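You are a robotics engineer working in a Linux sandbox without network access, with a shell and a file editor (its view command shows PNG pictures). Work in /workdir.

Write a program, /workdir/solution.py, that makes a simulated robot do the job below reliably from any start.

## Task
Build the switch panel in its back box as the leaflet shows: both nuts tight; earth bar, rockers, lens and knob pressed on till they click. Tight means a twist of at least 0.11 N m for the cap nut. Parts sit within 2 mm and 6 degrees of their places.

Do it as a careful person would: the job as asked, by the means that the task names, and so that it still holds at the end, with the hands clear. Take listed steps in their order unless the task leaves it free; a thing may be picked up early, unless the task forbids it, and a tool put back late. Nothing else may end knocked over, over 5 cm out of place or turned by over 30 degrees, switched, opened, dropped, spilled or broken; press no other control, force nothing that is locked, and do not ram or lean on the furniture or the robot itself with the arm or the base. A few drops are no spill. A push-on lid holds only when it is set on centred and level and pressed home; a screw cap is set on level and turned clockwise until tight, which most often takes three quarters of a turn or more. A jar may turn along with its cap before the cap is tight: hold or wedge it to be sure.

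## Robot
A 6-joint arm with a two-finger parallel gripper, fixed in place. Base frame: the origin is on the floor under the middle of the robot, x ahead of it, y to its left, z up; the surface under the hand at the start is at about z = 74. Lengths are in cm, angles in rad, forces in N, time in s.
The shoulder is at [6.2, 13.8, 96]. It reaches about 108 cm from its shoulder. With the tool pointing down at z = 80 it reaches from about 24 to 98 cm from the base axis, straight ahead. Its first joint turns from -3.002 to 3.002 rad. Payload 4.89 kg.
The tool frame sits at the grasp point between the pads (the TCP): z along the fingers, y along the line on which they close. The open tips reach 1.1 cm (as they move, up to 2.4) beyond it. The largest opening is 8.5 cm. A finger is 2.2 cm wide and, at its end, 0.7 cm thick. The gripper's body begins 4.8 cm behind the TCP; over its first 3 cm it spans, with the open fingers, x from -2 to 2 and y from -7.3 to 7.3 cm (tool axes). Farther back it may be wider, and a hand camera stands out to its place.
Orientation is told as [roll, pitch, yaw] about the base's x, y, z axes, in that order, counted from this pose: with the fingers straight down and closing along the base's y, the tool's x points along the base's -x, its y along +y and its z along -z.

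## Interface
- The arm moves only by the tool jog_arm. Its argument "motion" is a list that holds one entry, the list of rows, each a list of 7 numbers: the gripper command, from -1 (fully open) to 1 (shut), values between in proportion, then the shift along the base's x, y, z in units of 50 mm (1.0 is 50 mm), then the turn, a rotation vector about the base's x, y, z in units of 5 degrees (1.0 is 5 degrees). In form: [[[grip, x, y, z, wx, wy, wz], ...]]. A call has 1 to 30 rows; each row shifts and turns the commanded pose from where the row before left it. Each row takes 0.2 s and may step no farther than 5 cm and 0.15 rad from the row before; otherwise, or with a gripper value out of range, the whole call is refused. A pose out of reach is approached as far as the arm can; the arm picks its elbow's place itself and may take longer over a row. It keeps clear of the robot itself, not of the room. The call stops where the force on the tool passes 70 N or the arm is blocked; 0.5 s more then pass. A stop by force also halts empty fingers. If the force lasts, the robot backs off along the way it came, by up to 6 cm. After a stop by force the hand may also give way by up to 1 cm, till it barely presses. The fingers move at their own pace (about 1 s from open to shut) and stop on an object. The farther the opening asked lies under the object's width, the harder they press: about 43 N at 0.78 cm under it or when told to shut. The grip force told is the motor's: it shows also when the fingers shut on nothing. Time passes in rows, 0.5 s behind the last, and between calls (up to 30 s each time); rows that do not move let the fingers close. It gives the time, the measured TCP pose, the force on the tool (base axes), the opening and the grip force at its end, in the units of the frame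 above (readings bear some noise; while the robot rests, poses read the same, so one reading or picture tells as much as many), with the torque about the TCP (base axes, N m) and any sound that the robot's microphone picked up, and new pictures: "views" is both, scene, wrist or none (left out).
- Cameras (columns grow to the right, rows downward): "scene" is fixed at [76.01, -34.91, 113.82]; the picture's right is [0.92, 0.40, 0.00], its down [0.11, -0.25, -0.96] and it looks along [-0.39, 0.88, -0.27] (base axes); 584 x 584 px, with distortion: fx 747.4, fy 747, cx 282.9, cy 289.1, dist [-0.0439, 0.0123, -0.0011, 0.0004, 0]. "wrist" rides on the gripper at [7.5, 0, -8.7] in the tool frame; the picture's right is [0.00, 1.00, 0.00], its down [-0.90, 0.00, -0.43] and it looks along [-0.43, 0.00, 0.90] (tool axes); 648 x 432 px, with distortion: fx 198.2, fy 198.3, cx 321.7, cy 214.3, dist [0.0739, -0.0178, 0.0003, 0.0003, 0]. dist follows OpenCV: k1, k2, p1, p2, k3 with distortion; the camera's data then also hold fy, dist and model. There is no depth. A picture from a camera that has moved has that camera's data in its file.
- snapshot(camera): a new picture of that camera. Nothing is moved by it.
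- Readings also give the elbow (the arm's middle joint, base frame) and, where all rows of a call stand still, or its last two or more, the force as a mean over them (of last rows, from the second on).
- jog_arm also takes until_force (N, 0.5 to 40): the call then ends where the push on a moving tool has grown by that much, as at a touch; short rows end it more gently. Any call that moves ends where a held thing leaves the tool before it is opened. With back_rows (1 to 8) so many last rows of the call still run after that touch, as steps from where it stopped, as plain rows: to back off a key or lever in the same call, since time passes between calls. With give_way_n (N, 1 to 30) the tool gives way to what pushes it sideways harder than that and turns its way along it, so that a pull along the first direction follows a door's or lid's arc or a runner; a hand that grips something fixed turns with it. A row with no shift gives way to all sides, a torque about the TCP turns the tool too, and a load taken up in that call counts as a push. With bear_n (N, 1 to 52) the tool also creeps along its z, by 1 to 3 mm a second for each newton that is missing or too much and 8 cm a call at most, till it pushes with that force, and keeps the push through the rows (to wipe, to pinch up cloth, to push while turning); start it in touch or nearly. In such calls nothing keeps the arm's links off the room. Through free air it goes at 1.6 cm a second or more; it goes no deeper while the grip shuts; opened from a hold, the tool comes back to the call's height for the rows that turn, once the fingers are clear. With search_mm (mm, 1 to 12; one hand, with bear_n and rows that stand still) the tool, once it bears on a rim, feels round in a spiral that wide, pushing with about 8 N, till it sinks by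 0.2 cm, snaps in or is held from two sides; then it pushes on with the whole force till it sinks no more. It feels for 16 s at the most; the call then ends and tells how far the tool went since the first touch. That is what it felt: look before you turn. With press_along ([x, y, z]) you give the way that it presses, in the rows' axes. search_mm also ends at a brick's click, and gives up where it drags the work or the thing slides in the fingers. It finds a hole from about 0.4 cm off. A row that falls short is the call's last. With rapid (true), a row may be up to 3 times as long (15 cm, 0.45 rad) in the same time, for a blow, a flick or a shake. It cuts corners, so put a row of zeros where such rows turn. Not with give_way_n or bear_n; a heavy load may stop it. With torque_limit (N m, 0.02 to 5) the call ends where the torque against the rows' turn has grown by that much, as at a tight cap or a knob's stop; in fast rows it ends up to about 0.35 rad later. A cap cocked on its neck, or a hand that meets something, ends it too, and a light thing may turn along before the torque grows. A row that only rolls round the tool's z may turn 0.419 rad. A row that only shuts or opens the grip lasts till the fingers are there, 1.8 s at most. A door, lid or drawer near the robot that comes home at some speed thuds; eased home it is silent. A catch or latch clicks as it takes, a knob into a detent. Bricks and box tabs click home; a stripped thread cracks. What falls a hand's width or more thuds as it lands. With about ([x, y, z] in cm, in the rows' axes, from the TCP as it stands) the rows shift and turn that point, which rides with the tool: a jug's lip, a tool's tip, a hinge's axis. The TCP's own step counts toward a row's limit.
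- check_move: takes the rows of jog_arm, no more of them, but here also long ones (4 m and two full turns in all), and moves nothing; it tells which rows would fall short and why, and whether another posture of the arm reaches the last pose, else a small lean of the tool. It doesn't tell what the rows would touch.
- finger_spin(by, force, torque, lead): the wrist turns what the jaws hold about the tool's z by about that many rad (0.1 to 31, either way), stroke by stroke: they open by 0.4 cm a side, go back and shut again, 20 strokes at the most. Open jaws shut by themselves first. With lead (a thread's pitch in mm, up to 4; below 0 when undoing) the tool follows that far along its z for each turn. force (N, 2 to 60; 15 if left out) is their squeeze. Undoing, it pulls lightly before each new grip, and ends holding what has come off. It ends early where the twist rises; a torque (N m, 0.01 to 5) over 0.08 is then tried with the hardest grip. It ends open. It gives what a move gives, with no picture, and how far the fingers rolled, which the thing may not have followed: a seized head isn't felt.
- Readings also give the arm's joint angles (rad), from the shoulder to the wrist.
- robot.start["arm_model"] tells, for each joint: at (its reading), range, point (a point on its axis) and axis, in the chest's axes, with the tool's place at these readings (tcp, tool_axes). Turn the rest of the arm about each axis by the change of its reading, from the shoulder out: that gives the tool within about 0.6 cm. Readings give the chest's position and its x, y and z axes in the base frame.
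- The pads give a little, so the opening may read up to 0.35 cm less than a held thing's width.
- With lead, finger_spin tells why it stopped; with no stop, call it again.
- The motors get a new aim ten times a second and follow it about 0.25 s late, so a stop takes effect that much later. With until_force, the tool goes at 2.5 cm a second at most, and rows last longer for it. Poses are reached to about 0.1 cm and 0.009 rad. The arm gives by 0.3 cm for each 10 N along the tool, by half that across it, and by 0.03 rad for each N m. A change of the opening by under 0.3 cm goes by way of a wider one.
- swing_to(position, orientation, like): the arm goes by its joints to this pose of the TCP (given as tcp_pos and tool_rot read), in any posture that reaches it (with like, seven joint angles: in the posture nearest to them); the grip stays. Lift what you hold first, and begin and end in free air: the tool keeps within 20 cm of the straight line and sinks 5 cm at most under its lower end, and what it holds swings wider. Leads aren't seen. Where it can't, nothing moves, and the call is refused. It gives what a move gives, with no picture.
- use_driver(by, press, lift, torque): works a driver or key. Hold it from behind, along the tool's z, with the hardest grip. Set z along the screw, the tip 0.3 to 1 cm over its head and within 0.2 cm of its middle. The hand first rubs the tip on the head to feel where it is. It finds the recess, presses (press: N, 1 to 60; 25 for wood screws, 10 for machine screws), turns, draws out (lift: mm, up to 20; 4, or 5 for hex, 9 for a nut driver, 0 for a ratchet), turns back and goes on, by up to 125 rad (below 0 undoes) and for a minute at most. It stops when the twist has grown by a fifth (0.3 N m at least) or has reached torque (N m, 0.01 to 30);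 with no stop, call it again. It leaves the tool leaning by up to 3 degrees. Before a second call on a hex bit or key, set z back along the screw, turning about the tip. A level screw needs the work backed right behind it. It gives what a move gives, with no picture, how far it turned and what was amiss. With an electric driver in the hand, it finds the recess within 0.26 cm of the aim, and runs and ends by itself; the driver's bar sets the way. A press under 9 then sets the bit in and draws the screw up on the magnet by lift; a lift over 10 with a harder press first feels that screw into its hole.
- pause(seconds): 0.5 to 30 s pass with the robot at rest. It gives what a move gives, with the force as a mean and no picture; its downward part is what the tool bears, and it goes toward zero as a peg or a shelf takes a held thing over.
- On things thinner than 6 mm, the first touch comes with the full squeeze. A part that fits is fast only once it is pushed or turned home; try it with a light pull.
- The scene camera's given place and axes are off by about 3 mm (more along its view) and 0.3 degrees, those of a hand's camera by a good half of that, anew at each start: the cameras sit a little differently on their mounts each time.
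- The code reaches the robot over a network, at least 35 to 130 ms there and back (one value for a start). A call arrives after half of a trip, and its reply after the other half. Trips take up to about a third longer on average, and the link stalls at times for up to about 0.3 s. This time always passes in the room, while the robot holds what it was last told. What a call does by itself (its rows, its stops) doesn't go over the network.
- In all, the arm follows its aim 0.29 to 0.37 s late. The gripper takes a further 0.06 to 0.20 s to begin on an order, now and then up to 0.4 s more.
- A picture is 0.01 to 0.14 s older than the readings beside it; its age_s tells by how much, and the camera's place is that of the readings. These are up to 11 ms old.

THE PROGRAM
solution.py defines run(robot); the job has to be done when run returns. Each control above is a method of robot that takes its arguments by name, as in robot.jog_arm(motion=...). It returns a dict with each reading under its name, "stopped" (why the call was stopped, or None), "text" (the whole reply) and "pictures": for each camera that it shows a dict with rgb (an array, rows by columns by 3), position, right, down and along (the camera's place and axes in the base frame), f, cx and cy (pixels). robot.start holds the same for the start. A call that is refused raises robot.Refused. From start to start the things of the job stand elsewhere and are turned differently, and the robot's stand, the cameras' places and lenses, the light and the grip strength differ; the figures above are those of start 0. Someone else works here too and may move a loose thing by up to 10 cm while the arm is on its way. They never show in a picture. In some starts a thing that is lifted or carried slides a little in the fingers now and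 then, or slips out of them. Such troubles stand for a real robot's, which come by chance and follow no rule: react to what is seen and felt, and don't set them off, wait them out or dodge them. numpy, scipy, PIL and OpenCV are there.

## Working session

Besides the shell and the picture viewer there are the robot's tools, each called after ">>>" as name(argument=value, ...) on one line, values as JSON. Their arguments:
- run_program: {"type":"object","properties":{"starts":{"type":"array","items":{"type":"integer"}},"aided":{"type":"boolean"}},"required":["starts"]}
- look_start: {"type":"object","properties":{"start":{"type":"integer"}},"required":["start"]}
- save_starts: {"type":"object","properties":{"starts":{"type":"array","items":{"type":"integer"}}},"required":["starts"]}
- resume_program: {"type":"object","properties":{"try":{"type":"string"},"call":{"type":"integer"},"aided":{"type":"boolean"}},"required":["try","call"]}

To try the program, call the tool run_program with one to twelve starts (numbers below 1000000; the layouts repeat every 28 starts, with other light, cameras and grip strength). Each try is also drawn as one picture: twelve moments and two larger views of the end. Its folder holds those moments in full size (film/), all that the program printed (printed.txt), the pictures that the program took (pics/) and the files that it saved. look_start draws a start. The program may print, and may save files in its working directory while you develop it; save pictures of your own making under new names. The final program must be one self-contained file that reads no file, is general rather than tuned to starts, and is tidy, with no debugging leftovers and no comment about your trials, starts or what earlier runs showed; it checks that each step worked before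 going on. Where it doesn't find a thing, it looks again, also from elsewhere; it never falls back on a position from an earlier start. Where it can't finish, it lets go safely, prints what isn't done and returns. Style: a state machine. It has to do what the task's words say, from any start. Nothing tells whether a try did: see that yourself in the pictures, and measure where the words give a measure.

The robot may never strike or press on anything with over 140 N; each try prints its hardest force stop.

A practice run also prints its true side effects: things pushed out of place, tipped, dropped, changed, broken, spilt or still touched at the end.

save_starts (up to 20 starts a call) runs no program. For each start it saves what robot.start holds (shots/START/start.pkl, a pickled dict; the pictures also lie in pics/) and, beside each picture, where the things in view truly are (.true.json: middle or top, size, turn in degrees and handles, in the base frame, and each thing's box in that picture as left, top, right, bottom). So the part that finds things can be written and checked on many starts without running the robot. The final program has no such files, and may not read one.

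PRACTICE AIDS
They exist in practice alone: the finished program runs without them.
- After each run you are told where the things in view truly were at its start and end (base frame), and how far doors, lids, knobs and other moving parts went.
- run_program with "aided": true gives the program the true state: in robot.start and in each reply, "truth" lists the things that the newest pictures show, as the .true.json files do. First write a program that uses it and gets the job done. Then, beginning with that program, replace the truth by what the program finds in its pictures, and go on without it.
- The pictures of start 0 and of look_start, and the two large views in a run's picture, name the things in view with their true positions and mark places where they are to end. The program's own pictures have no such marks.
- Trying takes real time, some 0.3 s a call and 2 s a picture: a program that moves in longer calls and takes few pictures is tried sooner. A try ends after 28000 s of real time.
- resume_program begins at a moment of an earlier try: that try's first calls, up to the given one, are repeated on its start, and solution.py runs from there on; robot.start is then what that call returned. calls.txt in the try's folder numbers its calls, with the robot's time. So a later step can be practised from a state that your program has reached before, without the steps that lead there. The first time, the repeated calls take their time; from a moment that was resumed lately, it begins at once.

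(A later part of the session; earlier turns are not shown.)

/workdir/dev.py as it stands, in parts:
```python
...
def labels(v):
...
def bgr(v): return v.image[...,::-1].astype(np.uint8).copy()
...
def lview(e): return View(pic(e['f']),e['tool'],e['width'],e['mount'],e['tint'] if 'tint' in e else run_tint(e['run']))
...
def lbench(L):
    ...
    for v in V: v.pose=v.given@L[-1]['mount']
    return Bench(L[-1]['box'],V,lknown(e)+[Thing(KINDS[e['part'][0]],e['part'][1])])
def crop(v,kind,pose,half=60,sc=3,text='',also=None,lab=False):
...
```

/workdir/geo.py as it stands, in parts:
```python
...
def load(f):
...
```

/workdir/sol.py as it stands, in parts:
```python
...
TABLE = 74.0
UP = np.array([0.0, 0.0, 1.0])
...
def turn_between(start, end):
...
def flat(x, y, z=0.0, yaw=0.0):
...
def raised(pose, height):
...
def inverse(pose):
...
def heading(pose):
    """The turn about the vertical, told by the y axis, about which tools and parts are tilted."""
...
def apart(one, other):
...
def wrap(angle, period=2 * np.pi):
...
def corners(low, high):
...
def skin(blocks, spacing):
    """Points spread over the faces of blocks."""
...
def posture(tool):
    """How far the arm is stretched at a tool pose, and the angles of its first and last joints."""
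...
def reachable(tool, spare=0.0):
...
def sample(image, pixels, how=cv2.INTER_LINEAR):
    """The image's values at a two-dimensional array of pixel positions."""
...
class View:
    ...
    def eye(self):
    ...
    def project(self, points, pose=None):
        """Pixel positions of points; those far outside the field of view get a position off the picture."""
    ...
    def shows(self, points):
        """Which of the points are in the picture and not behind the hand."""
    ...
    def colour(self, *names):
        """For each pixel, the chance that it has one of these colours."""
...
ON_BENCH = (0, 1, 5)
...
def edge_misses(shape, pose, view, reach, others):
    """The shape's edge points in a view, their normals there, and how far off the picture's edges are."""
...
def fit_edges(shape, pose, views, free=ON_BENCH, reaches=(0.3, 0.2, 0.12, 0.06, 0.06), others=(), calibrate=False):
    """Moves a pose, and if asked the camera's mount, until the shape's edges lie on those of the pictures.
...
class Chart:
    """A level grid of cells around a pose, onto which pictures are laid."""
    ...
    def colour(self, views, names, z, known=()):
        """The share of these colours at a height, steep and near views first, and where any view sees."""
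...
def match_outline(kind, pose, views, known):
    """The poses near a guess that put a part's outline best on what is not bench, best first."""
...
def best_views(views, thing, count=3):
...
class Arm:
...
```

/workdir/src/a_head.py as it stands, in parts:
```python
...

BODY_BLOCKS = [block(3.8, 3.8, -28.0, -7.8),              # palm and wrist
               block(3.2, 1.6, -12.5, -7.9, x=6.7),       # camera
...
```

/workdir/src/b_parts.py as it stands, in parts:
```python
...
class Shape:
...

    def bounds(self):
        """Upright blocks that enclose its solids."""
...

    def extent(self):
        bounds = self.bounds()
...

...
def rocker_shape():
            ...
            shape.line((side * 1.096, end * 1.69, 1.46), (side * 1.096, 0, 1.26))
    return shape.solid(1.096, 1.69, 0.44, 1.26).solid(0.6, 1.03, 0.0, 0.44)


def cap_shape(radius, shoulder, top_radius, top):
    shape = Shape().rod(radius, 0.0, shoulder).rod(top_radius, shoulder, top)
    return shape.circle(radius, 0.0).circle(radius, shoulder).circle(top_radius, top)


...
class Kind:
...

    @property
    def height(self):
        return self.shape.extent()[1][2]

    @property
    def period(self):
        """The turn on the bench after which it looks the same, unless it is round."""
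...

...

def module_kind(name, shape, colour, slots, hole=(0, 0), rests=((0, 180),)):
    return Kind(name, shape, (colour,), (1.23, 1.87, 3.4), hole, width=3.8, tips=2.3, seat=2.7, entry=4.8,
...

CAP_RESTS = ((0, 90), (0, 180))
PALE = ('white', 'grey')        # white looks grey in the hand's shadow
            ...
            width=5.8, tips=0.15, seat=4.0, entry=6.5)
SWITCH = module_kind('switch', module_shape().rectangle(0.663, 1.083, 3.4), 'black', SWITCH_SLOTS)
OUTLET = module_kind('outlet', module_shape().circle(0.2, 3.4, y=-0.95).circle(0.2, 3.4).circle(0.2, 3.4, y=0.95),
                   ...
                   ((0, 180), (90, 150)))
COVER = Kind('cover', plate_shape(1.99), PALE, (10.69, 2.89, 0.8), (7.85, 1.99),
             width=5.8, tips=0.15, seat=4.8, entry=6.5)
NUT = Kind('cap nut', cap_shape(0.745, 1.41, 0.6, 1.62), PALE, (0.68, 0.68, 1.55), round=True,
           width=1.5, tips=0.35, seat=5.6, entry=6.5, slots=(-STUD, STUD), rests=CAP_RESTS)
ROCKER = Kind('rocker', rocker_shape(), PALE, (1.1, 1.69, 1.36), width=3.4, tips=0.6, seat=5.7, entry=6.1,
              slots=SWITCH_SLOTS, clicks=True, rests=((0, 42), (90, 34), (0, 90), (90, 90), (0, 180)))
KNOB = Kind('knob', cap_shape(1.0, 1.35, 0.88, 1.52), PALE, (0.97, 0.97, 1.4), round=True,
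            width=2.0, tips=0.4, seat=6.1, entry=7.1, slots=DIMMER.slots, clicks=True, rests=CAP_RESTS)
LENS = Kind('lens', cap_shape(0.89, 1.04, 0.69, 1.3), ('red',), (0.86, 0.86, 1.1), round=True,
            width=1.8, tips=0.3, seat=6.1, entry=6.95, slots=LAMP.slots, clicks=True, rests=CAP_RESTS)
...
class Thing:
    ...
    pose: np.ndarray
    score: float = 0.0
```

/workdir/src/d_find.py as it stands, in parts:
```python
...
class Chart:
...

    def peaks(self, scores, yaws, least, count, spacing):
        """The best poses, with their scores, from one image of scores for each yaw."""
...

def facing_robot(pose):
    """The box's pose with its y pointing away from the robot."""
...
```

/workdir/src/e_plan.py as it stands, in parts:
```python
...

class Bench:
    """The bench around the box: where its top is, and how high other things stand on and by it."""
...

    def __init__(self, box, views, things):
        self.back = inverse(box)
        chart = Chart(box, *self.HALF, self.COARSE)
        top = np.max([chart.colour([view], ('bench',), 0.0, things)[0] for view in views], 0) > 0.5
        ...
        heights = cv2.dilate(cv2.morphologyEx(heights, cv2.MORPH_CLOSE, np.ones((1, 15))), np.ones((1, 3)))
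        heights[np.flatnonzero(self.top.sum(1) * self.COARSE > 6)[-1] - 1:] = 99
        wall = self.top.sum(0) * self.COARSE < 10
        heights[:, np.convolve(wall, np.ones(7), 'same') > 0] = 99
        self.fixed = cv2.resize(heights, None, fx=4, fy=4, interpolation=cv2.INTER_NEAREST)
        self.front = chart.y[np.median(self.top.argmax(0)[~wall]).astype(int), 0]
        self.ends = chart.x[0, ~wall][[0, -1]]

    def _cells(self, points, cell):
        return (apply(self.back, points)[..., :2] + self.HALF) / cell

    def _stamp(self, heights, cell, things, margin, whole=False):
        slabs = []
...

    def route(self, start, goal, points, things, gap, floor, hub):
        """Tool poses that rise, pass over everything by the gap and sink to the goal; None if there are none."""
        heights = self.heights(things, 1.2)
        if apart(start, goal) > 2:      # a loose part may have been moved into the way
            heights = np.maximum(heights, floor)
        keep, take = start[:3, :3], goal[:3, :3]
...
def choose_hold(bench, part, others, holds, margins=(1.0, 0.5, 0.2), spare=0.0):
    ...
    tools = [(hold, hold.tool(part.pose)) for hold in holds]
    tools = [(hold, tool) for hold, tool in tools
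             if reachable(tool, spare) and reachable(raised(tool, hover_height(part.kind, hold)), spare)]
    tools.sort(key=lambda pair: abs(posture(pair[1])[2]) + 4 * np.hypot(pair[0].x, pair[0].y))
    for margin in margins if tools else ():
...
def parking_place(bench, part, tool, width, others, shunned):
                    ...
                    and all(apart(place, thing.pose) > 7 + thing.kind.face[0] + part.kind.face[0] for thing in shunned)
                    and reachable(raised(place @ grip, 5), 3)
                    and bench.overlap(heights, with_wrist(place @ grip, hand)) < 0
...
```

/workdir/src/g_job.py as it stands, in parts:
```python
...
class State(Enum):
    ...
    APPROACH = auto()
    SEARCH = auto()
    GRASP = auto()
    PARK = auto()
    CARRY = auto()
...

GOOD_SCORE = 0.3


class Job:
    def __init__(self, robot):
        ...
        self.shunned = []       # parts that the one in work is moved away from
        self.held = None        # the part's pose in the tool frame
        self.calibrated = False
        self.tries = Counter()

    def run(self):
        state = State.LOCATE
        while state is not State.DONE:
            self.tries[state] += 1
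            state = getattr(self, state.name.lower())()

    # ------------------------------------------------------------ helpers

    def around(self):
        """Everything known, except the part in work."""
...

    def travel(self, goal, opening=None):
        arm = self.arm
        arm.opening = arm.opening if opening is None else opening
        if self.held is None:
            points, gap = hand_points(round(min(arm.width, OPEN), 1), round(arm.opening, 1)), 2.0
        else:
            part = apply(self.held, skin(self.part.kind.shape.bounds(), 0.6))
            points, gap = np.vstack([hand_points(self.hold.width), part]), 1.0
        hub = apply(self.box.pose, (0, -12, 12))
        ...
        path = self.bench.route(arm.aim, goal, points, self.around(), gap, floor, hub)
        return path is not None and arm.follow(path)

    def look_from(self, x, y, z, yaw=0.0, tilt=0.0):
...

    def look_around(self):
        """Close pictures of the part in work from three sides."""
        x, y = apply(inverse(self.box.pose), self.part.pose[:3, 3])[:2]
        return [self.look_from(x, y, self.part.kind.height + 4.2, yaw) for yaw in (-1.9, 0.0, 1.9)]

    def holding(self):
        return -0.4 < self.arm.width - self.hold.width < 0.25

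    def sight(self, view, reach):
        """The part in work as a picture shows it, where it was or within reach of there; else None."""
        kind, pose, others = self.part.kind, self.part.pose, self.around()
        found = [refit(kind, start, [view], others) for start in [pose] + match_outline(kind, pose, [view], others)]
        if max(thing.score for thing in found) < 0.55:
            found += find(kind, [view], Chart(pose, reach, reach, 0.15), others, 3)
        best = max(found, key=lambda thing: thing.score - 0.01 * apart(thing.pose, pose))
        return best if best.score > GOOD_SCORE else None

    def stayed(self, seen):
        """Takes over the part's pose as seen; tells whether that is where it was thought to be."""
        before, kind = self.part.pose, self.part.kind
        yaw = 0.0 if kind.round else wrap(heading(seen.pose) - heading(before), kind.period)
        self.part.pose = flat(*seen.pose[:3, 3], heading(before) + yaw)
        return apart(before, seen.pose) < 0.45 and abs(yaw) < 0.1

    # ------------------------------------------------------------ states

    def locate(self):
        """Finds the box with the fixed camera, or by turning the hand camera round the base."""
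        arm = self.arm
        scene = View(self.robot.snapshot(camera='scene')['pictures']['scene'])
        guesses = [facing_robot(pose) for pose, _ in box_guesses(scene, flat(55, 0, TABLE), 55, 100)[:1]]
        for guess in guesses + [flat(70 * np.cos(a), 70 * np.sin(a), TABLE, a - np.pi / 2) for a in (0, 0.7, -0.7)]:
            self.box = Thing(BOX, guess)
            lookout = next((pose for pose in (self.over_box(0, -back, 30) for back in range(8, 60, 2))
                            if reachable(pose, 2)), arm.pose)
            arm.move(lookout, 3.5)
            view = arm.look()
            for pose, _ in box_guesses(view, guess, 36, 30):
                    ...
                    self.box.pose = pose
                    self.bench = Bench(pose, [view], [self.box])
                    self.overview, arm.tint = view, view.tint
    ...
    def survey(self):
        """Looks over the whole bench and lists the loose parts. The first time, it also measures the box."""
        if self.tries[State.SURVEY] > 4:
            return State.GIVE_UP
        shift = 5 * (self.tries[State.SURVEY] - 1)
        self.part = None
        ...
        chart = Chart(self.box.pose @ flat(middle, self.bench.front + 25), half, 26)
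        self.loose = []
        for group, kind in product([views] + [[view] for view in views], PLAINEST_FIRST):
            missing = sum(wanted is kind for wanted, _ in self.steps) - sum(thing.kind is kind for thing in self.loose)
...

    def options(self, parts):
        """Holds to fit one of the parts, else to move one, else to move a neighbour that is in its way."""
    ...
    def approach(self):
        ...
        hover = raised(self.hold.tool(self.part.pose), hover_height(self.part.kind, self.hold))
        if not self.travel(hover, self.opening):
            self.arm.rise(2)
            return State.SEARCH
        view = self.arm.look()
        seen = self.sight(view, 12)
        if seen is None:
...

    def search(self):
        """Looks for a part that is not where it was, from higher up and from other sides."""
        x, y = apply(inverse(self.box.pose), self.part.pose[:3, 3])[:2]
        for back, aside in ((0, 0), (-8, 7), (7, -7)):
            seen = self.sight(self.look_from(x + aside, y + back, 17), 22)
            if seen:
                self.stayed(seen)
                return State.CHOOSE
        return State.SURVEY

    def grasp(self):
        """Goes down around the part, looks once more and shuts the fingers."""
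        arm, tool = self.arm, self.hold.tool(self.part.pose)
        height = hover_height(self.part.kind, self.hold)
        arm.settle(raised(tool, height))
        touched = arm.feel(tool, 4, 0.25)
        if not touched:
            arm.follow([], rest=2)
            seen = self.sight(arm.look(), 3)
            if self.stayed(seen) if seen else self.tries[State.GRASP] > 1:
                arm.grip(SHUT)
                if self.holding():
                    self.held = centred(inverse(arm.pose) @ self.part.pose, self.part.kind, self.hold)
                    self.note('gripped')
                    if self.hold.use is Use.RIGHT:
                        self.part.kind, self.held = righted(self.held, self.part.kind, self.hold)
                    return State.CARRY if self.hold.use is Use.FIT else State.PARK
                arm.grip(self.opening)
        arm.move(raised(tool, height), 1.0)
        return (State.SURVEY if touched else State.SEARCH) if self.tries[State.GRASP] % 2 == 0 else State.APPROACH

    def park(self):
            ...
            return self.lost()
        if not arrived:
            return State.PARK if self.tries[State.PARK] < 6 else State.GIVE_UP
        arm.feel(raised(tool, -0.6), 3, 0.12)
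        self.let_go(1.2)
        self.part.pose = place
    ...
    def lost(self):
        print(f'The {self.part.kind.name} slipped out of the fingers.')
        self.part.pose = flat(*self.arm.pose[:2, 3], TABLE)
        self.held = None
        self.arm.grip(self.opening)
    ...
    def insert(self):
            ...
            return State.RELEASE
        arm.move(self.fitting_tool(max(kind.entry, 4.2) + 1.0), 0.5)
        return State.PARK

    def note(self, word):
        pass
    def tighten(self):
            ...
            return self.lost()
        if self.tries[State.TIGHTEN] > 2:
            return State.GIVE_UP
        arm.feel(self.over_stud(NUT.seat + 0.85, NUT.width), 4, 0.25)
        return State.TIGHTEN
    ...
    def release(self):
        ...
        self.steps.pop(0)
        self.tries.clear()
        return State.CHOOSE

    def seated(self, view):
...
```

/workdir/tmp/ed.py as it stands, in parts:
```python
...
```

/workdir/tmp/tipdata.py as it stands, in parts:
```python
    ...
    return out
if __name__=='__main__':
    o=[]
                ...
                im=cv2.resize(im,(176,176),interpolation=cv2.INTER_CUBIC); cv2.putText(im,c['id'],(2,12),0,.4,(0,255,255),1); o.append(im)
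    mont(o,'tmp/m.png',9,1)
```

```bash
cd /workdir; cat > tmp/p1.py <<'EOF'
import sys; sys.path.insert(0,'tmp')
from ed import *
sub('src/a_head.py', "block(3.8, 3.8, -28.0, -7.8),  ", "block(3.8, 3.8, -30.5, -7.8),  ")
sub('src/e_plan.py', """        heights[:, np.convolve(wall, np.ones(7), 'same') > 0] = 99
        self.fixed = cv2.resize(heights, None, fx=4, fy=4, interpolation=cv2.INTER_NEAREST)
        self.front = chart.y[np.median(self.top.argmax(0)[~wall]).astype(int), 0]
        self.ends = chart.x[0, ~wall][[0, -1]]
""", """        self.front = chart.y[np.median(self.top.argmax(0)[~wall]).astype(int), 0]
        self.ends = chart.x[0, ~wall][[0, -1]]
        heights[:, np.convolve(wall, np.ones(7), 'same') > 0] = WALL
        # Things may stand out from a wall in front of the bench, where no picture shows it.
        heights[(chart.y < self.front + 5) & (np.convolve(wall, np.ones(41), 'same') > 0)] = WALL
        self.fixed = cv2.resize(heights, None, fx=4, fy=4, interpolation=cv2.INTER_NEAREST)
""")
sub('src/e_plan.py', "[-1] - 1:] = 99", "[-1] - 1:] = WALL")
sub('src/e_plan.py', "class Bench:", "WALL = 99.0\n\n\nclass Bench:")
sub('src/e_plan.py', """        heights = self.heights(things, 1.2)
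        if apart""", """        heights = self.heights(things, 1.2)
        heights = np.where(heights < WALL, heights, cv2.erode(heights, np.ones((11, 11))))
        if apart""")
span('src/g_job.py', "    def travel(self", "        else:\n            part = apply(self.held", """    def travel(self, goal, opening=None):
        \"\"\"Goes to a pose over everything on the way, with the fingers no wider than need be.\"\"\"
        arm = self.arm
        opening = arm.opening if opening is None else opening
        arm.opening = min(arm.opening, opening)
        if self.held is None:
            points, gap = hand_points(round(arm.opening, 1)), 2.0
""")
sub('src/g_job.py', """        return path is not None and arm.follow(path)
""", """        arrived = path is not None and arm.follow(path)
        if arrived and opening > arm.opening:
            arm.grip(opening)
        return arrived
""")
sub('src/b_parts.py', """def cap_shape(radius, shoulder, top_radius, top):
    shape = Shape().rod(radius, 0.0, shoulder).rod(top_radius, shoulder, top)
    return shape.circle(radius, 0.0)""", """def cap_shape(radius, shoulder, top_radius, top, bore):
    shape = Shape().rod(radius, 0.0, shoulder).rod(top_radius, shoulder, top).circle(bore, 0.0)
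    return shape.circle(radius, 0.0)""")
sub('src/b_parts.py', "cap_shape(0.745, 1.41, 0.6, 1.62)", "cap_shape(0.745, 1.41, 0.6, 1.62, 0.25)")
sub('src/b_parts.py', "cap_shape(1.0, 1.35, 0.88, 1.52)", "cap_shape(1.0, 1.35, 0.88, 1.52, 0.33)")
sub('src/b_parts.py', "cap_shape(0.89, 1.04, 0.69, 1.3)", "cap_shape(0.89, 1.04, 0.69, 1.3, 0.65)")
sub('src/b_parts.py', "    return shape.solid(1.096, 1.69, 0.44, 1.26).solid(0.6, 1.03, 0.0, 0.44)", "    return shape.solid(1.096, 1.69, 0.44, 1.26).solid(0.6, 1.03, 0.0, 0.44).rectangle(0.6, 1.03, 0.0)")
sub('src/b_parts.py', "rests=((0, 42), (90, 34),", "rests=((90, 34),")
span('src/b_parts.py', "def module_kind(", "CAP_RESTS =", """def module_kind(name, shape, colour, slots, hole, rests):
    return Kind(name, shape, (colour,), (1.23, 1.87, 3.4), hole, width=3.8, tips=2.3, seat=2.7, entry=4.8,
                slots=slots, rests=((90, 69), (90, 103)) + rests)


""")
span('src/b_parts.py', "SWITCH = module_kind", "COVER = Kind", """SWITCH = module_kind('switch', module_shape().rectangle(0.663, 1.083, 3.4), 'black', SWITCH_SLOTS, (0, 0),
                     ((0, 83), (0, 180)))
OUTLET = module_kind('outlet', module_shape().circle(0.2, 3.4, y=-0.95).circle(0.2, 3.4).circle(0.2, 3.4, y=0.95),
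                     'cream', (2.5 * PITCH,), (0.3, 1.2), ((0, 86), (0, 180)))
DIMMER = module_kind('dimmer', module_shape().rod(0.3, 3.4, 4.4), 'grey', (1.5 * PITCH,), (0.6, 0.6),
                     ((0, 90), (90, 148)))
LAMP = module_kind('lamp', module_shape().rod(0.58, 3.4, 4.1), 'orange', (-2.5 * PITCH,), (0.8, 0.8),
                   ((0, 90), (0, 180), (90, 149)))
""")
EOF
python3 tmp/p1.py; ./build.sh; python3 - <<'EOF'
import sys; sys.path.insert(0,'tmp'); sys.argv=['x']
from tipdata import *
from collections import Counter
C=cases()
for k,n in sorted(Counter((c['up'].name,c['rest'],round(c['t']['tilt'])) for c in C).items(),key=str): print(k,n,end=' | ')
print(len(C)); print(OLD)
EOF
```

```text
('cap nut', (0, 180), 180) 1 | ('cap nut', (0, 90), 87) 2 | ('cap nut', (0, 90), 90) 1 | ('cap nut', None, 0) 1 | ('dimmer', (0, 90), 90) 2 | ('dimmer', (90, 146), 148) 2 | ('dimmer', (90, 70), 69) 5 | ('dimmer', None, 0) 3 | ('earth bar', (90, 180), 180) 4 | ('earth bar', (90, 90), 90) 9 | ('earth bar', None, 0) 4 | ('knob', (0, 180), 180) 1 | ('knob', (0, 90), 86) 1 | ('knob', (0, 90), 90) 1 | ('knob', None, 0) 1 | ('lamp', (0, 180), 180) 3 | ('lamp', (0, 90), 90) 6 | ('lamp', (90, 150), 149) 3 | ('lamp', (90, 70), 69) 7 | ('lamp', None, 0) 5 | ('lens', (0, 180), 180) 2 | ('lens', (0, 90), 90) 4 | ('lens', None, 0) 2 | ('outlet', (0, 180), 180) 2 | ('outlet', (0, 90), 83) 2 | ('outlet', (0, 90), 90) 2 | ('outlet', None, 0) 1 | ('rocker', (0, 180), 180) 1 | ('rocker', (0, 90), 90) 2 | ('rocker', (90, 90), 90) 3 | ('rocker', None, 0) 7 | ('switch', (0, 180), 180) 2 | ('switch', (0, 90), 83) 4 | ('switch', (90, 104), 103) 1 | ('switch', (90, 70), 69) 1 | ('switch', None, 0) 3 | 101
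{'earth bar': ((90, 90), (90, 180)), 'grid': (), 'switch': ((0, 90), (90, 70), (90, 104), (0, 180)), 'outlet': ((0, 90), (90, 70), (90, 104), (0, 180)), 'dimmer': ((0, 90), (90, 70), (90, 104), (90, 146)), 'lamp': ((0, 90), (90, 70), (90, 104), (0, 180), (90, 150)), 'cover': (), 'cap nut': ((0, 90), (0, 180)), 'rocker': ((0, 42), (90, 34), (0, 90), (90, 90), (0, 180)), 'knob': ((0, 90), (0, 180)), 'lens': ((0, 90), (0, 180))}
```

```bash
cd /workdir; cat > tmp/rec.py <<'EOF'
import sys; sys.path.insert(0,'tmp'); sys.path.insert(0,'.')
from tipdata import *

def hulls(shape):
    ring = np.exp(1j * np.arange(12) * np.pi / 6)
    rods = [[(x + radius * at.real, radius * at.imag, z) for at in ring for z in (low, high)] for x, radius, low, high in shape.rods]
    return [apply(shape.pose, points) for points in [corners(*ends) for ends in shape.blocks] + rods]

def silhouette(H, pose, eye, z, half, cell):
    mask = np.zeros((2 * half + 1,) * 2, np.uint8)
    for points in H:
        points = apply(pose, points)
        points = points + (eye - points) * ((z - points[:, 2:]) / (eye[2] - points[:, 2:]))
        cells = ((points[:, :2] - pose[:2, 3]) / cell + half) * 8
        cv2.fillConvexPoly(mask, cv2.convexHull(cells.round().astype(np.int32)), 1, shift=3)
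    return cv2.erode(mask, np.ones((1, 1))).astype(np.float32)

def recognise(up, guess, views, known, reach=1.5, verbose=False):
    cell = 0.1
    radius = np.linalg.norm(np.ptp(up.shape.extent(), axis=0)) * 0.75
    half = int(radius / cell); z = up.height / 2
    chart = Chart(flat(*guess[:2, 3], TABLE), radius + reach, radius + reach, cell)
    ev = []
    for view in views:
        bench, seen = chart.colour([view], ('bench',), z, known)
        ev.append((1 - 2 * bench) * seen)
    out = []
    for kind in [up] + lying(up):
        H = hulls(kind.shape)
        yaws = [0.0] if kind.round else np.arange(0, kind.period - 0.01, np.pi / (12 if up.round else 18))
        scores = []
        for yaw in yaws:
            pose = chart.pose @ flat(0, 0, 0, yaw)
            s = sum(cv2.matchTemplate(e, silhouette(H, pose, v.eye, TABLE + z, half, cell), cv2.TM_CCORR) for v, e in zip(views, ev))
            scores.append(s)
        scores = np.array(scores)
        picks = []
        best = scores.reshape(len(yaws), -1).max(1)
        peaks = [i for i in np.argsort(-best) if best[i] >= best[i - 1] and best[i] >= best[(i + 1) % len(yaws)]][:4]
        for i in peaks:
            r, c = np.unravel_index(scores[i].argmax(), scores[i].shape)
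            pose = chart.pose @ flat(chart.x[r + half, c + half], chart.y[r + half, c + half], 0, yaws[i])
            pose, support = fit_edges(kind.shape, pose, views, ON_BENCH[:2] if kind.round else ON_BENCH, reaches=(0.25, 0.15, 0.1, 0.06, 0.06), others=known)
            ch = Chart(flat(*pose[:2, 3], TABLE), radius + 0.05 + 0.0, radius + 0.05, cell)
            ch.x, ch.y = np.meshgrid(*[np.arange(-half, half + 1) * cell] * 2)
            inter = union = col = 0; n = 0
            for v in views:
                bench, seen = ch.colour([v], ('bench',), z, known); own = ch.colour([v], up.colours, z, known)[0]
                m = silhouette(H, pose, v.eye, TABLE + z, half, cell); ring = cv2.dilate(m, np.ones((15, 15))) - m
                solid = (1 - bench) * seen
                inter += (solid * m).sum(); union += (m * seen).sum() + (solid * ring).sum(); col += (own * m).sum()
                f = edge_misses(kind.shape, pose, v, 0.06, known); n += 0 if f is None else len(f[0])
            out.append(dict(kind=kind, pose=pose, corr=scores[i].max(), support=support, n=n, iou=inter / max(union, 1), col=col / max(inter, 1)))
    return out
def right(c, r):
    k = r['kind']
    return k is c['kind'] and apart(r['pose'], c['pose']) < 0.4 and (k.round or abs(wrap(heading(r['pose']) - heading(c['pose']), k.period)) < 0.35)
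if __name__ == '__main__':
    rng = np.random.default_rng(0); R = []
    for c in cases():
        t = time.time(); V = [lview(e) for e in c['close']]
        g = flat(*rng.uniform(-.7, .7, 2)) @ c['pose']
        res = recognise(c['up'], g, V, c['known'])
        for r in res: r['ok'] = right(c, r); r['lie'] = ([c['up']] + lying(c['up'])).index(r.pop('kind'))
        R.append((c['id'], c['up'].name, c['rest'], res))
    pickle.dump(R, open('tmp/rec.pkl', 'wb')); print(time.time() - t)
EOF
time python3 tmp/rec.py; cat > tmp/rec2.py <<'EOF'
import pickle,numpy as np
R=pickle.load(open('tmp/rec.pkl','rb'))
F={'iou':lambda r:r['iou'],'sup':lambda r:r['support'],'corr':lambda r:r['corr'],'cnt':lambda r:r['n']*(r['support']-.5),'iou*sup':lambda r:r['iou']*r['support'],'iou2*sup':lambda r:r['iou']**2*r['support'],'iou4*sup':lambda r:r['iou']**4*r['support'],
   'mix':lambda r:r['iou']**2*r['support']*r['n']**.3,'mix2':lambda r:r['iou']**3*r['support']*r['n']**.5}
print('any',sum(any(r['ok'] for r in res) for *_,res in R),len(R),[(i,n,rest) for i,n,rest,res in R if not any(r['ok'] for r in res)])
for k,f in F.items():
    bad=[(n[:4],rest and rest[1]) for i,n,rest,res in R if not max(res,key=f)['ok']]; print(k,len(bad),bad if len(bad)<22 else '')
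EOF
python3 tmp/rec2.py
```

```text
7.0147013664245605
any 100 101 [('46/313', 'outlet', (0, 90))]
iou 22 
sup 7 [('eart', 90), ('cap ', 90), ('eart', 90), ('eart', 90), ('eart', 90), ('eart', None), ('outl', 90)]
corr 19 [('lens', 90), ('lens', None), ('lamp', None), ('eart', 90), ('eart', 180), ('knob', 90), ('knob', None), ('lens', 90), ('lens', None), ('eart', 90), ('eart', 180), ('eart', None), ('cap ', 90), ('eart', 90), ('eart', 180), ('eart', 90), ('eart', 180), ('eart', None), ('outl', 90)]
cnt 7 [('eart', 90), ('eart', 90), ('cap ', 90), ('eart', 90), ('eart', 90), ('eart', None), ('outl', 90)]
iou*sup 7 [('eart', 90), ('cap ', 90), ('eart', 90), ('eart', 90), ('eart', 90), ('eart', None), ('outl', 90)]
iou2*sup 6 [('eart', 90), ('eart', 90), ('eart', 90), ('eart', 90), ('eart', None), ('outl', 90)]
iou4*sup 5 [('eart', 90), ('eart', 90), ('eart', 90), ('eart', None), ('outl', 90)]
mix 4 [('eart', 90), ('eart', 90), ('eart', None), ('outl', 90)]
mix2 5 [('eart', 90), ('eart', 180), ('eart', 90), ('eart', 90), ('outl', 90)]
real	9m0.922s
user	8m26.198s
sys	0m5.685s
```

```bash
cd /workdir; python3 - <<'EOF'
import sys; sys.path.insert(0,'tmp'); sys.argv=['x']
from tipdata import *
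o=[]
for c in cases():
    if c['up'] is BAR and c['id'].split('/')[0] in ('56','46','41','59','61') or c['id']=='46/313':
        for j,e in enumerate(c['close']):
            v=lview(e); h=75
            p=v.project(apply(c['pose'],(0,0,c['kind'].height/2))).astype(int); sl=np.s_[max(p[1]-h,0):p[1]+h,max(p[0]-h,0):p[0]+h]
            im=cv2.resize((255*(bgr(v)/255.)**.8).astype(np.uint8)[sl],(200,200),interpolation=cv2.INTER_CUBIC); cv2.putText(im,'%s %s'%(c['id'],c['rest']),(2,12),0,.4,(0,255,255),1); o.append(im)
            if j==1: lab=cv2.resize(labels(v)[sl],(200,200),interpolation=cv2.INTER_NEAREST)
        o.append(lab)
print(len(o)); mont(o[:48],'tmp/m.png',8,1)
EOF
```

```text
24
```

View /workdir/tmp/m.png

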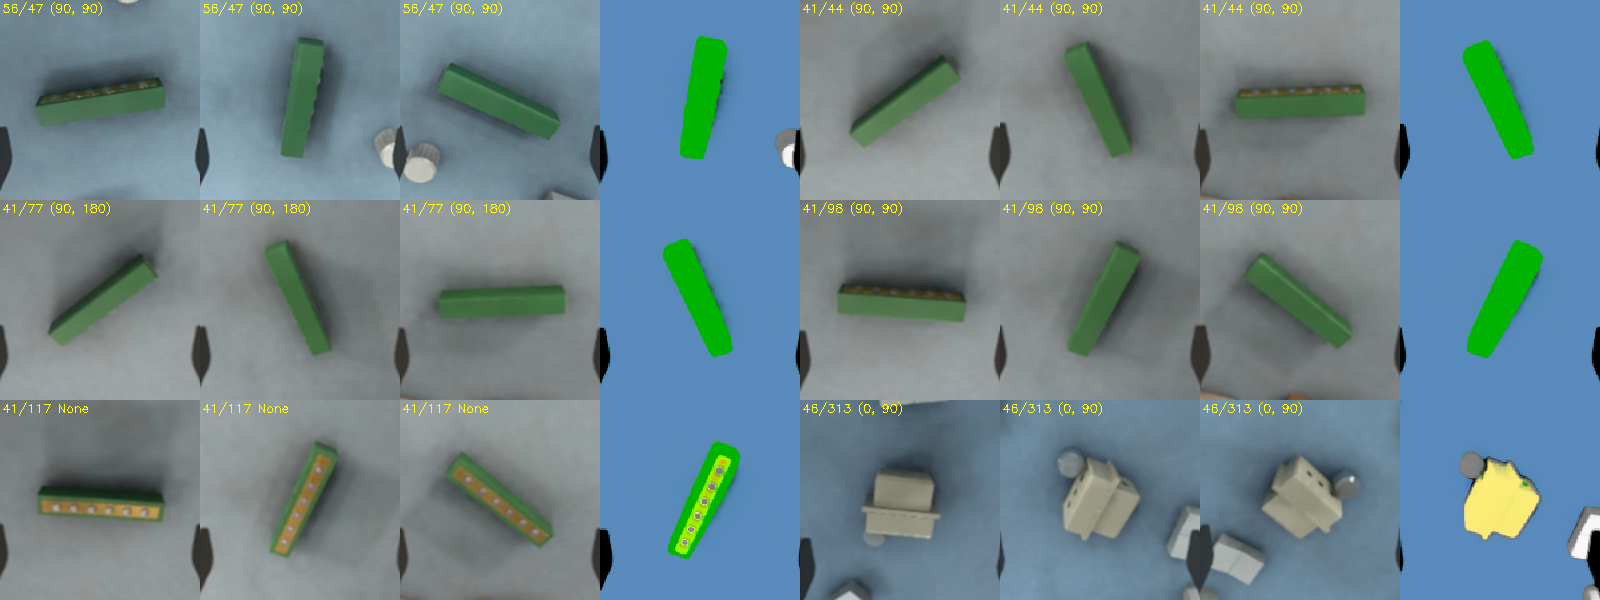

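```bash
cd /workdir; cat > tmp/p2.py <<'EOF'
import sys; sys.path.insert(0,'tmp')
from ed import *
span('src/b_parts.py', "    def bounds(self):", "    def extent(self):", '''    def hulls(self):
        """The corner points of each of its solids."""
        ring = [(np.cos(angle), np.sin(angle)) for angle in np.arange(12) * np.pi / 6]
        rods = [[(x + radius * c, radius * s, z) for c, s in ring for z in (low, high)] for x, radius, low, high in self.rods]
        return [apply(self.pose, points) for points in [corners(*ends) for ends in self.blocks] + rods]

    def bounds(self):
        """Upright blocks that enclose its solids."""
        return np.array([(points.min(0), points.max(0)) for points in self.hulls()])

''')
sub('src/b_parts.py', '''    @property
    def period(self):''', '''    @property
    def upright(self):
        return self.righted.upright if self.righted else self

    @property
    def period(self):''')
sub('src/d_find.py', '''    def peaks(self, scores''', '''    def silhouette(self, hulls, eye, z):
        """The cells at a height that solids cover as the eye sees them."""
        back, mask = inverse(self.pose), np.zeros(self.x.shape, np.uint8)
        eye = apply(back, eye)
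        for points in hulls:
            points = apply(back, points)
            points += (eye - points) * (z - points[:, 2:]) / (eye[2] - points[:, 2:])
            cells = (points[:, :2] - (self.x[0, 0], self.y[0, 0])) / self.cell
            cv2.fillConvexPoly(mask, cv2.convexHull((8 * cells).round().astype(np.int32)), 1, shift=3)
        return mask.astype(np.float32)

    def peaks(self, scores''')
sub('src/d_find.py', '''def facing_robot(pose):''', '''class Closeup:
    """Pictures of one spot, for telling how a part lies there."""

    def __init__(self, kind, spot, views, known, reach=1.5):
        self.kind, self.reach = kind.upright, reach
        self.known = [thing for thing in known if apart(thing.pose, spot) < 24]
        self.half, self.z = int(7.5 * np.linalg.norm(np.ptp(self.kind.shape.extent(), axis=0))), self.kind.height / 2
        self.chart = Chart(flat(*spot[:3, 3]), *[0.1 * self.half + reach] * 2, 0.1)
        self.views, self.layers = [], []
        for view in views:
            bench, seen = self.chart.colour([view], ('bench',), self.z, self.known)
            if view.shows(apply(spot, [self.z * UP]))[0]:
                self.views.append(view)
                self.layers.append(((1 - bench) * seen, seen, self.chart.colour([view], kind.colours, self.z, self.known)[0]))

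    def masks(self, kind, pose):
        hulls = [apply(pose, points) for points in kind.shape.hulls()]
        return [self.chart.silhouette(hulls, view.eye, self.z) for view in self.views]

    def guesses(self, kind):
        """The poses that lay a silhouette best over what is not bench."""
        yaws = [0.0] if kind.round else np.arange(0, kind.period - 0.01, np.pi / 18)
        edge = int(round(self.reach / 0.1))
        inner = np.s_[edge:edge + 2 * self.half + 1]
        scores = np.array([sum(cv2.matchTemplate(2 * solid - seen, mask[inner, inner], cv2.TM_CCORR) for mask, (solid, seen, _)
                               in zip(self.masks(kind, self.chart.pose @ flat(0, 0, 0, yaw)), self.layers)) for yaw in yaws])
        best = scores.max((1, 2))
        peaks = [at for at in np.argsort(-best) if best[at] >= max(best[at - 1], best[(at + 1) % len(yaws)])]
        shifts = [0.1 * np.array(np.unravel_index(score.argmax(), score.shape)[::-1]) - self.reach for score in scores]
        return [self.chart.pose @ flat(*shifts[at], 0, yaws[at]) for at in peaks[:4]]

    def fit(self, kind, pose):
        """The part fitted from a pose, scored by its edges, its silhouette and its colour."""
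        pose, support = fit_edges(kind.shape, pose, self.views, ON_BENCH[:2] if kind.round else ON_BENCH,
                                  (0.25, 0.15, 0.1, 0.06), self.known)
        shared = joined = coloured = 0.0
        for mask, (solid, seen, colour) in zip(self.masks(kind, pose), self.layers):
            shared += (mask * solid).sum()
            joined += (mask * seen + (cv2.dilate(mask, np.ones((15, 15))) - mask) * solid).sum()
            coloured += (mask * colour).sum()
        return Thing(kind, pose, support * (shared / max(joined, 1)) ** 2 * min(1.0, 2.5 * coloured / max(shared, 1)))

    def detail(self, thing):
        """A weight that favours the rest which explains more of the pictures."""
        eyes = [apply(inverse(thing.pose), view.eye) for view in self.views]
        if self.kind is not BAR:
            return sum(len(thing.kind.shape.edges(eye)[0]) for eye in eyes) ** 0.3
        top = thing.pose @ thing.kind.shape.pose
        strip = apply(top, skin([block(3.0, 0.2, BAR.height, BAR.height)], 0.2))
        brass, weights = 0.35 * 0.05, 0.05
        for view in self.views:
            eye = apply(inverse(top), view.eye) - BAR.height * UP
            weight = max(0.0, eye[2] / np.linalg.norm(eye) - 0.15) * view.shows(strip)
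            brass += np.mean(weight * (1 - sample(view.colour('green', 'bench'), view.project(strip)[None])[0]))
            weights += np.mean(weight)
        return 0.3 + brass / weights

    def recognise(self, expected=None):
        """The part in the rest that suits the pictures best, or None; in doubt it lies as expected."""
        def merit(thing):
            foreseen = expected and thing.kind is expected.kind and abs(turned(expected, thing)) < 0.6
            return thing.score * self.detail(thing) * (1.1 if foreseen else 1.0)

        kinds = [self.kind] + lying(self.kind) if self.views else []
        return max((self.fit(kind, pose) for kind in kinds for pose in self.guesses(kind)), key=merit, default=None)


def turned(before, after):
    """How far a part has plainly turned on the bench."""
    return 0.0 if before.kind.round else wrap(heading(after.pose) - heading(before.pose), before.kind.period)


def facing_robot(pose):''')
EOF
python3 tmp/p2.py; ./build.sh; cat > tmp/rec3.py <<'EOF'
import sys; sys.path.insert(0,'tmp'); sys.path.insert(0,'.')
from tipdata import *
from multiprocessing import Pool
cv2.setNumThreads(1)
C=cases()
def right(c, r):
    k = r.kind
    return k is c['kind'] and apart(r.pose, c['pose']) < 0.4 and abs(turned(r, Thing(k, c['pose']))) < 0.35
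def one(i):
    c=C[i]; rng=np.random.default_rng(i); t=time.time()
    V=[lview(e) for e in c['close']]; g=flat(*rng.uniform(-.7,.7,2))@c['pose']
    cl=Closeup(c['up'],g,V,c['known']); A=[cl.fit(k,p) for k in [c['up']]+lying(c['up']) for p in cl.guesses(k)]
    M=[(a.score*cl.detail(a),right(c,a),a) for a in A]; good=max([m for m in M if m[1]],key=lambda m:m[0],default=(0,0,Thing(None,None,0))); bad=max([m for m in M if not m[1]],key=lambda m:m[0])
    dt=time.time()-t
    far=lview(c['far']); G=top_guesses(c['up'],[far],Chart(flat(*c['pose'][:3,3]),22,22,.15),c['known'],3)
    rank=[j for j,(p,s) in enumerate(G) if apart(p,c['pose'])<1.8]
    return (c['id'],c['up'].name,c['rest'],good[2].score,good[0]/bad[0],np.degrees(bad[2].kind.lean),apart(good[2].pose,c['pose']) if good[0] else 9,rank[:1],[round(s,2) for p,s in G],[round(apart(p,c['pose']),1) for p,s in G][:1],dt)
if __name__=='__main__':
    with Pool(2) as P: R=P.map(one,range(len(C)))
    from itertools import groupby
    for k,g in groupby(sorted(R,key=lambda r:(r[1],str(r[2]))),key=lambda r:(r[1],r[2])):
        g=list(g); print(k,'score %.2f-%.2f'%(min(r[3] for r in g),max(r[3] for r in g)),'ratio',np.sort([r[4] for r in g]).round(2)[:3],'err %.2f'%max(r[6] for r in g),'far',[(r[7],r[8][:1],r[9]) for r in g if r[7]!=[0]],'%.2f'%min([r[8][0] for r in g if r[8]] or [0]),'t %.1f'%np.mean([r[-1] for r in g]))
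EOF
time python3 tmp/rec3.py
```

```text
('cap nut', (0, 180)) score 0.33-0.33 ratio [2.12] err 0.05 far [] 0.91 t 1.4
('cap nut', (0, 90)) score 0.28-0.30 ratio [1.16 1.17 1.21] err 0.09 far [] 0.91 t 1.1
('cap nut', None) score 0.29-0.29 ratio [1.9] err 0.06 far [] 0.98 t 1.2
('dimmer', (0, 90)) score 0.63-0.65 ratio [2.39 2.39] err 0.13 far [] 0.69 t 3.4
('dimmer', (90, 146)) score 0.44-0.50 ratio [1.59 1.68] err 0.28 far [] 0.69 t 2.6
('dimmer', (90, 70)) score 0.36-0.57 ratio [1.27 1.65 1.66] err 0.28 far [] 0.61 t 2.8
('dimmer', None) score 0.50-0.66 ratio [1.27 1.94 2.14] err 0.08 far [] 0.89 t 2.7
('earth bar', (90, 180)) score 0.49-0.61 ratio [1.83 1.98 1.98] err 0.12 far [] 0.82 t 1.6
('earth bar', (90, 90)) score 0.36-0.62 ratio [0.53 0.84 1.04] err 0.10 far [([1], [0.79], [np.float64(21.0)])] 0.79 t 1.5
('earth bar', None) score 0.43-0.67 ratio [1.76 1.96 2.07] err 0.08 far [] 0.79 t 1.4
('knob', (0, 180)) score 0.61-0.61 ratio [2.6] err 0.09 far [] 0.86 t 1.0
('knob', (0, 90)) score 0.46-0.56 ratio [1.39 1.63] err 0.04 far [] 0.90 t 1.1
('knob', None) score 0.50-0.50 ratio [1.42] err 0.01 far [] 0.92 t 1.0
('lamp', (0, 180)) score 0.36-0.46 ratio [1.23 1.4  1.56] err 0.10 far [] 0.85 t 2.7
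('lamp', (0, 90)) score 0.37-0.55 ratio [1.72 1.76 2.06] err 0.22 far [] 0.47 t 3.4
('lamp', (90, 150)) score 0.50-0.54 ratio [1.66 1.69 1.83] err 0.12 far [] 0.78 t 3.0
('lamp', (90, 70)) score 0.41-0.66 ratio [1.3  1.97 2.11] err 0.33 far [] 0.70 t 3.0
('lamp', None) score 0.55-0.73 ratio [1.74 1.83 1.83] err 0.08 far [] 0.41 t 2.7
('lens', (0, 180)) score 0.46-0.55 ratio [2.05 2.3 ] err 0.07 far [] 0.89 t 1.2
('lens', (0, 90)) score 0.37-0.45 ratio [1.54 1.62 1.83] err 0.07 far [] 0.96 t 1.1
('lens', None) score 0.40-0.50 ratio [1.75 2.13] err 0.07 far [] 0.96 t 1.1
('outlet', (0, 180)) score 0.48-0.53 ratio [1.94 2.47] err 0.07 far [] 0.85 t 2.2
('outlet', (0, 90)) score 0.00-0.56 ratio [0.   1.88 1.88] err 9.00 far [] 0.73 t 2.8
('outlet', None) score 0.50-0.50 ratio [2.41] err 0.07 far [] 0.89 t 2.5
('rocker', (0, 180)) score 0.45-0.45 ratio [1.19] err 0.03 far [] 0.94 t 1.7
('rocker', (0, 90)) score 0.40-0.45 ratio [1.49 2.14] err 0.06 far [([], [0.83], [np.float64(18.1)]), ([1], [0.83], [np.float64(18.1)])] 0.83 t 1.7
('rocker', (90, 90)) score 0.50-0.69 ratio [1.26 1.44 1.59] err 0.06 far [([], [0.94], [np.float64(28.1)]), ([1], [0.9], [np.float64(26.8)]), ([1], [0.79], [np.float64(17.7)])] 0.79 t 2.4
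('rocker', None) score 0.63-0.75 ratio [2.15 2.22 2.3 ] err 0.08 far [] 0.94 t 2.0
('switch', (0, 180)) score 0.45-0.50 ratio [2.23 2.55] err 0.11 far [] 0.93 t 2.4
('switch', (0, 90)) score 0.44-0.49 ratio [2.18 2.3  2.74] err 0.05 far [] 0.78 t 2.9
('switch', (90, 104)) score 0.46-0.46 ratio [2.22] err 0.05 far [] 0.71 t 2.8
('switch', (90, 70)) score 0.54-0.54 ratio [2.04] err 0.08 far [([], [0.51], [np.float64(2.8)])] 0.51 t 1.1
('switch', None) score 0.50-0.61 ratio [2.19 2.22 2.68] err 0.08 far [] 0.89 t 2.5
real	2m36.589s
user	4m52.444s
sys	0m7.004s
```

```bash
cd /workdir; cat > tmp/p3.py <<'EOF'
import sys; sys.path.insert(0,'tmp')
from ed import *
sub('src/b_parts.py', "    score: float = 0.0\n", "    score: float = 0.0\n    sure: bool = True       # how it lies needs no closer look\n")
sub('src/e_plan.py', """    def __init__(self, box, views, things):
        self.back = inverse(box)
""", """    def __init__(self, box, views, things, barred):
        self.back = inverse(box)
        self.barred = barred        # tool poses that the arm did not get to
""")
sub('src/e_plan.py', '''    def route(self,''', '''    def allows(self, tool, rise, spare):
        """Whether the arm can take a tool pose, and rise from it."""
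        return (reachable(tool, spare) and reachable(raised(tool, rise), spare) and not
                any(apart(tool, bar) < 4 and np.linalg.norm(turn_between(tool, bar)) < 0.4 for bar in self.barred))

    def route(self,''')
sub('src/e_plan.py', """    tools = [(hold, tool) for hold, tool in tools
             if reachable(tool, spare) and reachable(raised(tool, hover_height(part.kind, hold)), spare)]
""", """    tools = [(hold, tool) for hold, tool in tools if bench.allows(tool, hover_height(part.kind, hold), spare)]
""")
sub('src/e_plan.py', "and reachable(raised(place @ grip, 5), 3)", "and bench.allows(place @ grip, 5, 3)")

sub('src/g_job.py', "    SEARCH = auto()\n", "    SEARCH = auto()\n    EXAMINE = auto()\n")
sub('src/g_job.py', "GOOD_SCORE = 0.3\n", """GOOD_SCORE = 0.3        # of an upright part's top face
FAIR_SCORE = 0.17       # of a close-up
# How often a state may come round within one step of the leaflet.
PATIENCE = {State.SURVEY: 4, State.CHOOSE: 36, State.SEARCH: 10, State.GRASP: 16, State.PARK: 12, State.TIGHTEN: 4}
""")
span('src/g_job.py', "    def run(self):", "    # ------------------------------------------------------------ helpers", '''    def run(self):
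        state = State.LOCATE
        while state is not State.DONE:
            self.tries[state] += 1
            if self.tries[state] > PATIENCE.get(state, np.inf):
                state = State.GIVE_UP
            state = getattr(self, state.name.lower())()

''')
span('src/g_job.py', "    def look_around(self):", "    def holding(self):", '''    def look_around(self):
        """Close pictures of the part in work from its four sides."""
        spot = inverse(self.box.pose) @ self.part.pose
        height = self.part.kind.height + 3.5
        yaws = sorted(heading(spot) + np.arange(4) * np.pi / 2, key=lambda yaw: posture(self.over_box(*spot[:2, 3], height, yaw))[2])
        return [self.look_from(*(spot[:2, 3] + 2 * np.array([np.sin(yaw), -np.cos(yaw)])), height, yaw) for yaw in yaws]

''')
span('src/g_job.py', "    def sight(self, view, reach):", "    # ------------------------------------------------------------ states", '''    def sight(self, view, reach):
        """The part in work as a picture shows it, where it was or, if upright, within reach of there; else None."""
        kind, pose, others = self.part.kind, self.part.pose, self.around()
        if kind.lean:
            closeup = Closeup(kind, pose, [view], others)
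            seen = closeup.fit(kind, pose) if closeup.views else self.part
            return seen if seen.score > FAIR_SCORE / 2 else None
        found = [refit(kind, start, [view], others) for start in [pose] + match_outline(kind, pose, [view], others)]
        if max(thing.score for thing in found) < 0.55:
            found += find(kind, [view], Chart(pose, reach, reach, 0.15), others, 3)
        best = max(found, key=lambda thing: thing.score - 0.01 * apart(thing.pose, pose))
        return best if best.score > GOOD_SCORE else None

    def strays(self, kind, views, chart):
        """Parts of a kind on the free bench, however they lie, best first."""
        known = self.around()
        spots = [pose for pose, _ in top_guesses(kind, views, chart, known, 12) if self.bench.room(pose[:3, 3]) > 0.5]
        found = [Closeup(kind, spot, best_views(views, Thing(kind, spot)), known, 2.5).recognise() for spot in spots[:4]]
        return sorted((thing for thing in found if thing and thing.score > FAIR_SCORE * 0.7), key=lambda thing: -thing.score)

    def stayed(self, seen):
        """Takes over the part's pose as seen; tells whether that is where it was thought to be."""
        before, yaw = self.part.pose, turned(self.part, seen)
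        self.part.pose = flat(*seen.pose[:3, 3], heading(before) + yaw)
        if apart(before, seen.pose) > 1.5 and seen.kind.rests:
            self.part.sure = False
        return apart(before, seen.pose) < 0.45 and abs(yaw) < 0.1

''')
sub('src/g_job.py', "        self.held = None        # the part's pose in the tool frame\n", "        self.held = None        # the part's pose in the tool frame\n        self.barred = []\n")
sub('src/g_job.py', "Bench(pose, [view], [self.box])", "Bench(pose, [view], [self.box], self.barred)")
sub('src/g_job.py', """        if self.tries[State.SURVEY] > 4:
            return State.GIVE_UP
""", "")
span('src/g_job.py', "        self.loose = []\n        for group", "    def options(self", '''        earlier, self.loose = self.loose, []
        for group, kind in product([views] + [[view] for view in views], PLAINEST_FIRST):
            if self.missing(kind):
                found = find(kind, group, chart, self.around(), self.missing(kind) + 2)
                self.loose += [thing for thing in found[:self.missing(kind)] if thing.score > GOOD_SCORE]
        for thing in self.loose if earlier else ():
            thing.sure = not thing.kind.rests or any(
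                old.sure and old.kind is thing.kind and apart(old.pose, thing.pose) < 0.6 for old in earlier)
        for kind in PLAINEST_FIRST:
            for _ in range(self.missing(kind) if kind.rests else 0):
                self.loose += [replace(thing, sure=False) for thing in self.strays(kind, views, chart)[:1]]
        self.bench = Bench(self.box.pose, views, self.around(), self.barred)
        return State.CHOOSE

    def missing(self, kind):
        return sum(wanted is kind for wanted, _ in self.steps) - sum(thing.kind.upright is kind for thing in self.loose)

    def choose(self):
        """Picks the part for the next step and a hold on it."""
        if not self.steps:
            return State.INSPECT
        kind = self.steps[0][0]
        parts = sorted((thing for thing in self.loose if thing.kind.upright is kind),
                       key=lambda thing: (thing is not self.part, -thing.score))
        if not parts:
            return State.SURVEY
        self.part = next((thing for thing in parts if not thing.sure), None)
        if self.part:
            return State.EXAMINE
        for self.part, self.shunned, choice in self.options(parts):
            if choice:
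                self.hold, self.opening = choice
                return State.APPROACH if self.part.sure else State.EXAMINE
        print(f'There is no room to take the {kind.name}.')
        self.barred.clear()
        return State.SURVEY

''')
sub('src/g_job.py', """        if not self.travel(hover, self.opening):
            self.arm.rise(2)
            return State.SEARCH
""", """        if not self.travel(hover, self.opening):
            self.barred.append(hover)
            self.arm.rise(2)
            return State.CHOOSE
""")
span('src/g_job.py', "    def search(self):", "    def grasp(self):", '''    def search(self):
        """Looks for a part that is not where it was, from higher up and from other sides."""
        kind, pose = self.part.kind.upright, self.part.pose
        x, y = apply(inverse(self.box.pose), pose[:3, 3])[:2]
        lookouts = ((0, 0, 0.0), (-7, 7, 1.2), (7, 7, -1.2), (0, -9, 0.0))
        for aside, back, yaw in np.roll(lookouts, 1 - self.tries[State.SEARCH], 0):
            view = self.look_from(x + aside, y + back, 17, yaw)
            found = self.strays(kind, [view], Chart(pose, 22, 22, 0.15)) if kind.rests else [self.sight(view, 22)]
            if found and found[0]:
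                self.part.kind, self.part.pose, self.part.sure = found[0].kind, found[0].pose, not kind.rests
                return State.CHOOSE
        self.part.sure = False
        return State.SURVEY

    def examine(self):
        """Looks closely how a part lies."""
        part = self.part
        seen = Closeup(part.kind, part.pose, self.look_around(), self.around(), 2.0).recognise(part)
        self.note('examined %s' % (seen and '%.0f %.2f moved %.1f' % (np.degrees(seen.kind.lean), seen.score, apart(seen.pose, part.pose))))
        if seen is None or seen.score < FAIR_SCORE:
            return State.SEARCH
        part.kind, part.pose, part.score, part.sure = seen.kind, seen.pose, seen.score, True
        return State.CHOOSE

''')
sub('src/g_job.py', """                        self.part.kind, self.held = righted(self.held, self.part.kind, self.hold)
""", """                        self.part.kind, self.held = righted(self.held, self.part.kind, self.hold)
                        self.part.sure = False
""")
sub('src/g_job.py', """        return (State.SURVEY if touched else State.SEARCH) if self.tries[State.GRASP] % 2 == 0 else State.APPROACH
""", """        self.misses += 1
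        self.part.sure = not self.part.kind.rests
        if self.misses % 3 == 0:
            self.barred.append(tool)
        return State.SURVEY if touched and self.misses == 2 else State.CHOOSE
""")
sub('src/g_job.py', "            if self.stayed(seen) if seen else self.tries[State.GRASP] > 1:", "            if self.stayed(seen) if seen else self.misses or self.part.kind.lean:")
sub('src/g_job.py', "        self.barred = []\n", "        self.barred = []\n        self.misses = 0         # grasps that failed in a row\n")
sub('src/g_job.py', "                    self.note('gripped')\n", "                    self.misses = 0\n                    self.note('gripped')\n")
sub('src/g_job.py', """        if not arrived:
            return State.PARK if self.tries[State.PARK] < 6 else State.GIVE_UP
""", """        if not arrived:
            self.barred.append(tool)
            return State.PARK
""")
sub('src/g_job.py', """        self.part.pose = flat(*self.arm.pose[:2, 3], TABLE)
""", """        self.part.kind, self.part.pose = self.part.kind.upright, flat(*self.arm.pose[:2, 3], TABLE)
""")
sub('src/g_job.py', """        arm.move(self.fitting_tool(max(kind.entry, 4.2) + 1.0), 0.5)
        return State.PARK
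""", """        arm.move(self.fitting_tool(max(kind.entry, 4.2) + 1.0), 0.5)
        self.part.sure = not kind.rests
        return State.PARK
""")
sub('src/g_job.py', """        if self.tries[State.TIGHTEN] > 2:
            return State.GIVE_UP
""", "")
sub('src/g_job.py', "        self.tries.clear()\n", "        self.tries.clear()\n        self.barred.clear()\n")
EOF
python3 tmp/p3.py; ./build.sh; sed -i "s/return Bench(L\[-1\]\['box'\],V,lknown(e)+\[Thing(KINDS\[e\['part'\]\[0\]\],e\['part'\]\[1\])\])/return Bench(L[-1]['box'],V,lknown(e)+[Thing(KINDS[e['part'][0]],e['part'][1])],[])/" dev.py; python3 -c "import sol"; grep -n "Bench(" dev.py tmp/t20.py
```

```text
dev.py:48:    return Bench(L[-1]['box'],V,lknown(e)+[Thing(KINDS[e['part'][0]],e['part'][1])],[])
tmp/t20.py:24:    print(run,plan(p,Bench(p,V,T+[Thing(BOX,p)]),T),flush=True)
```

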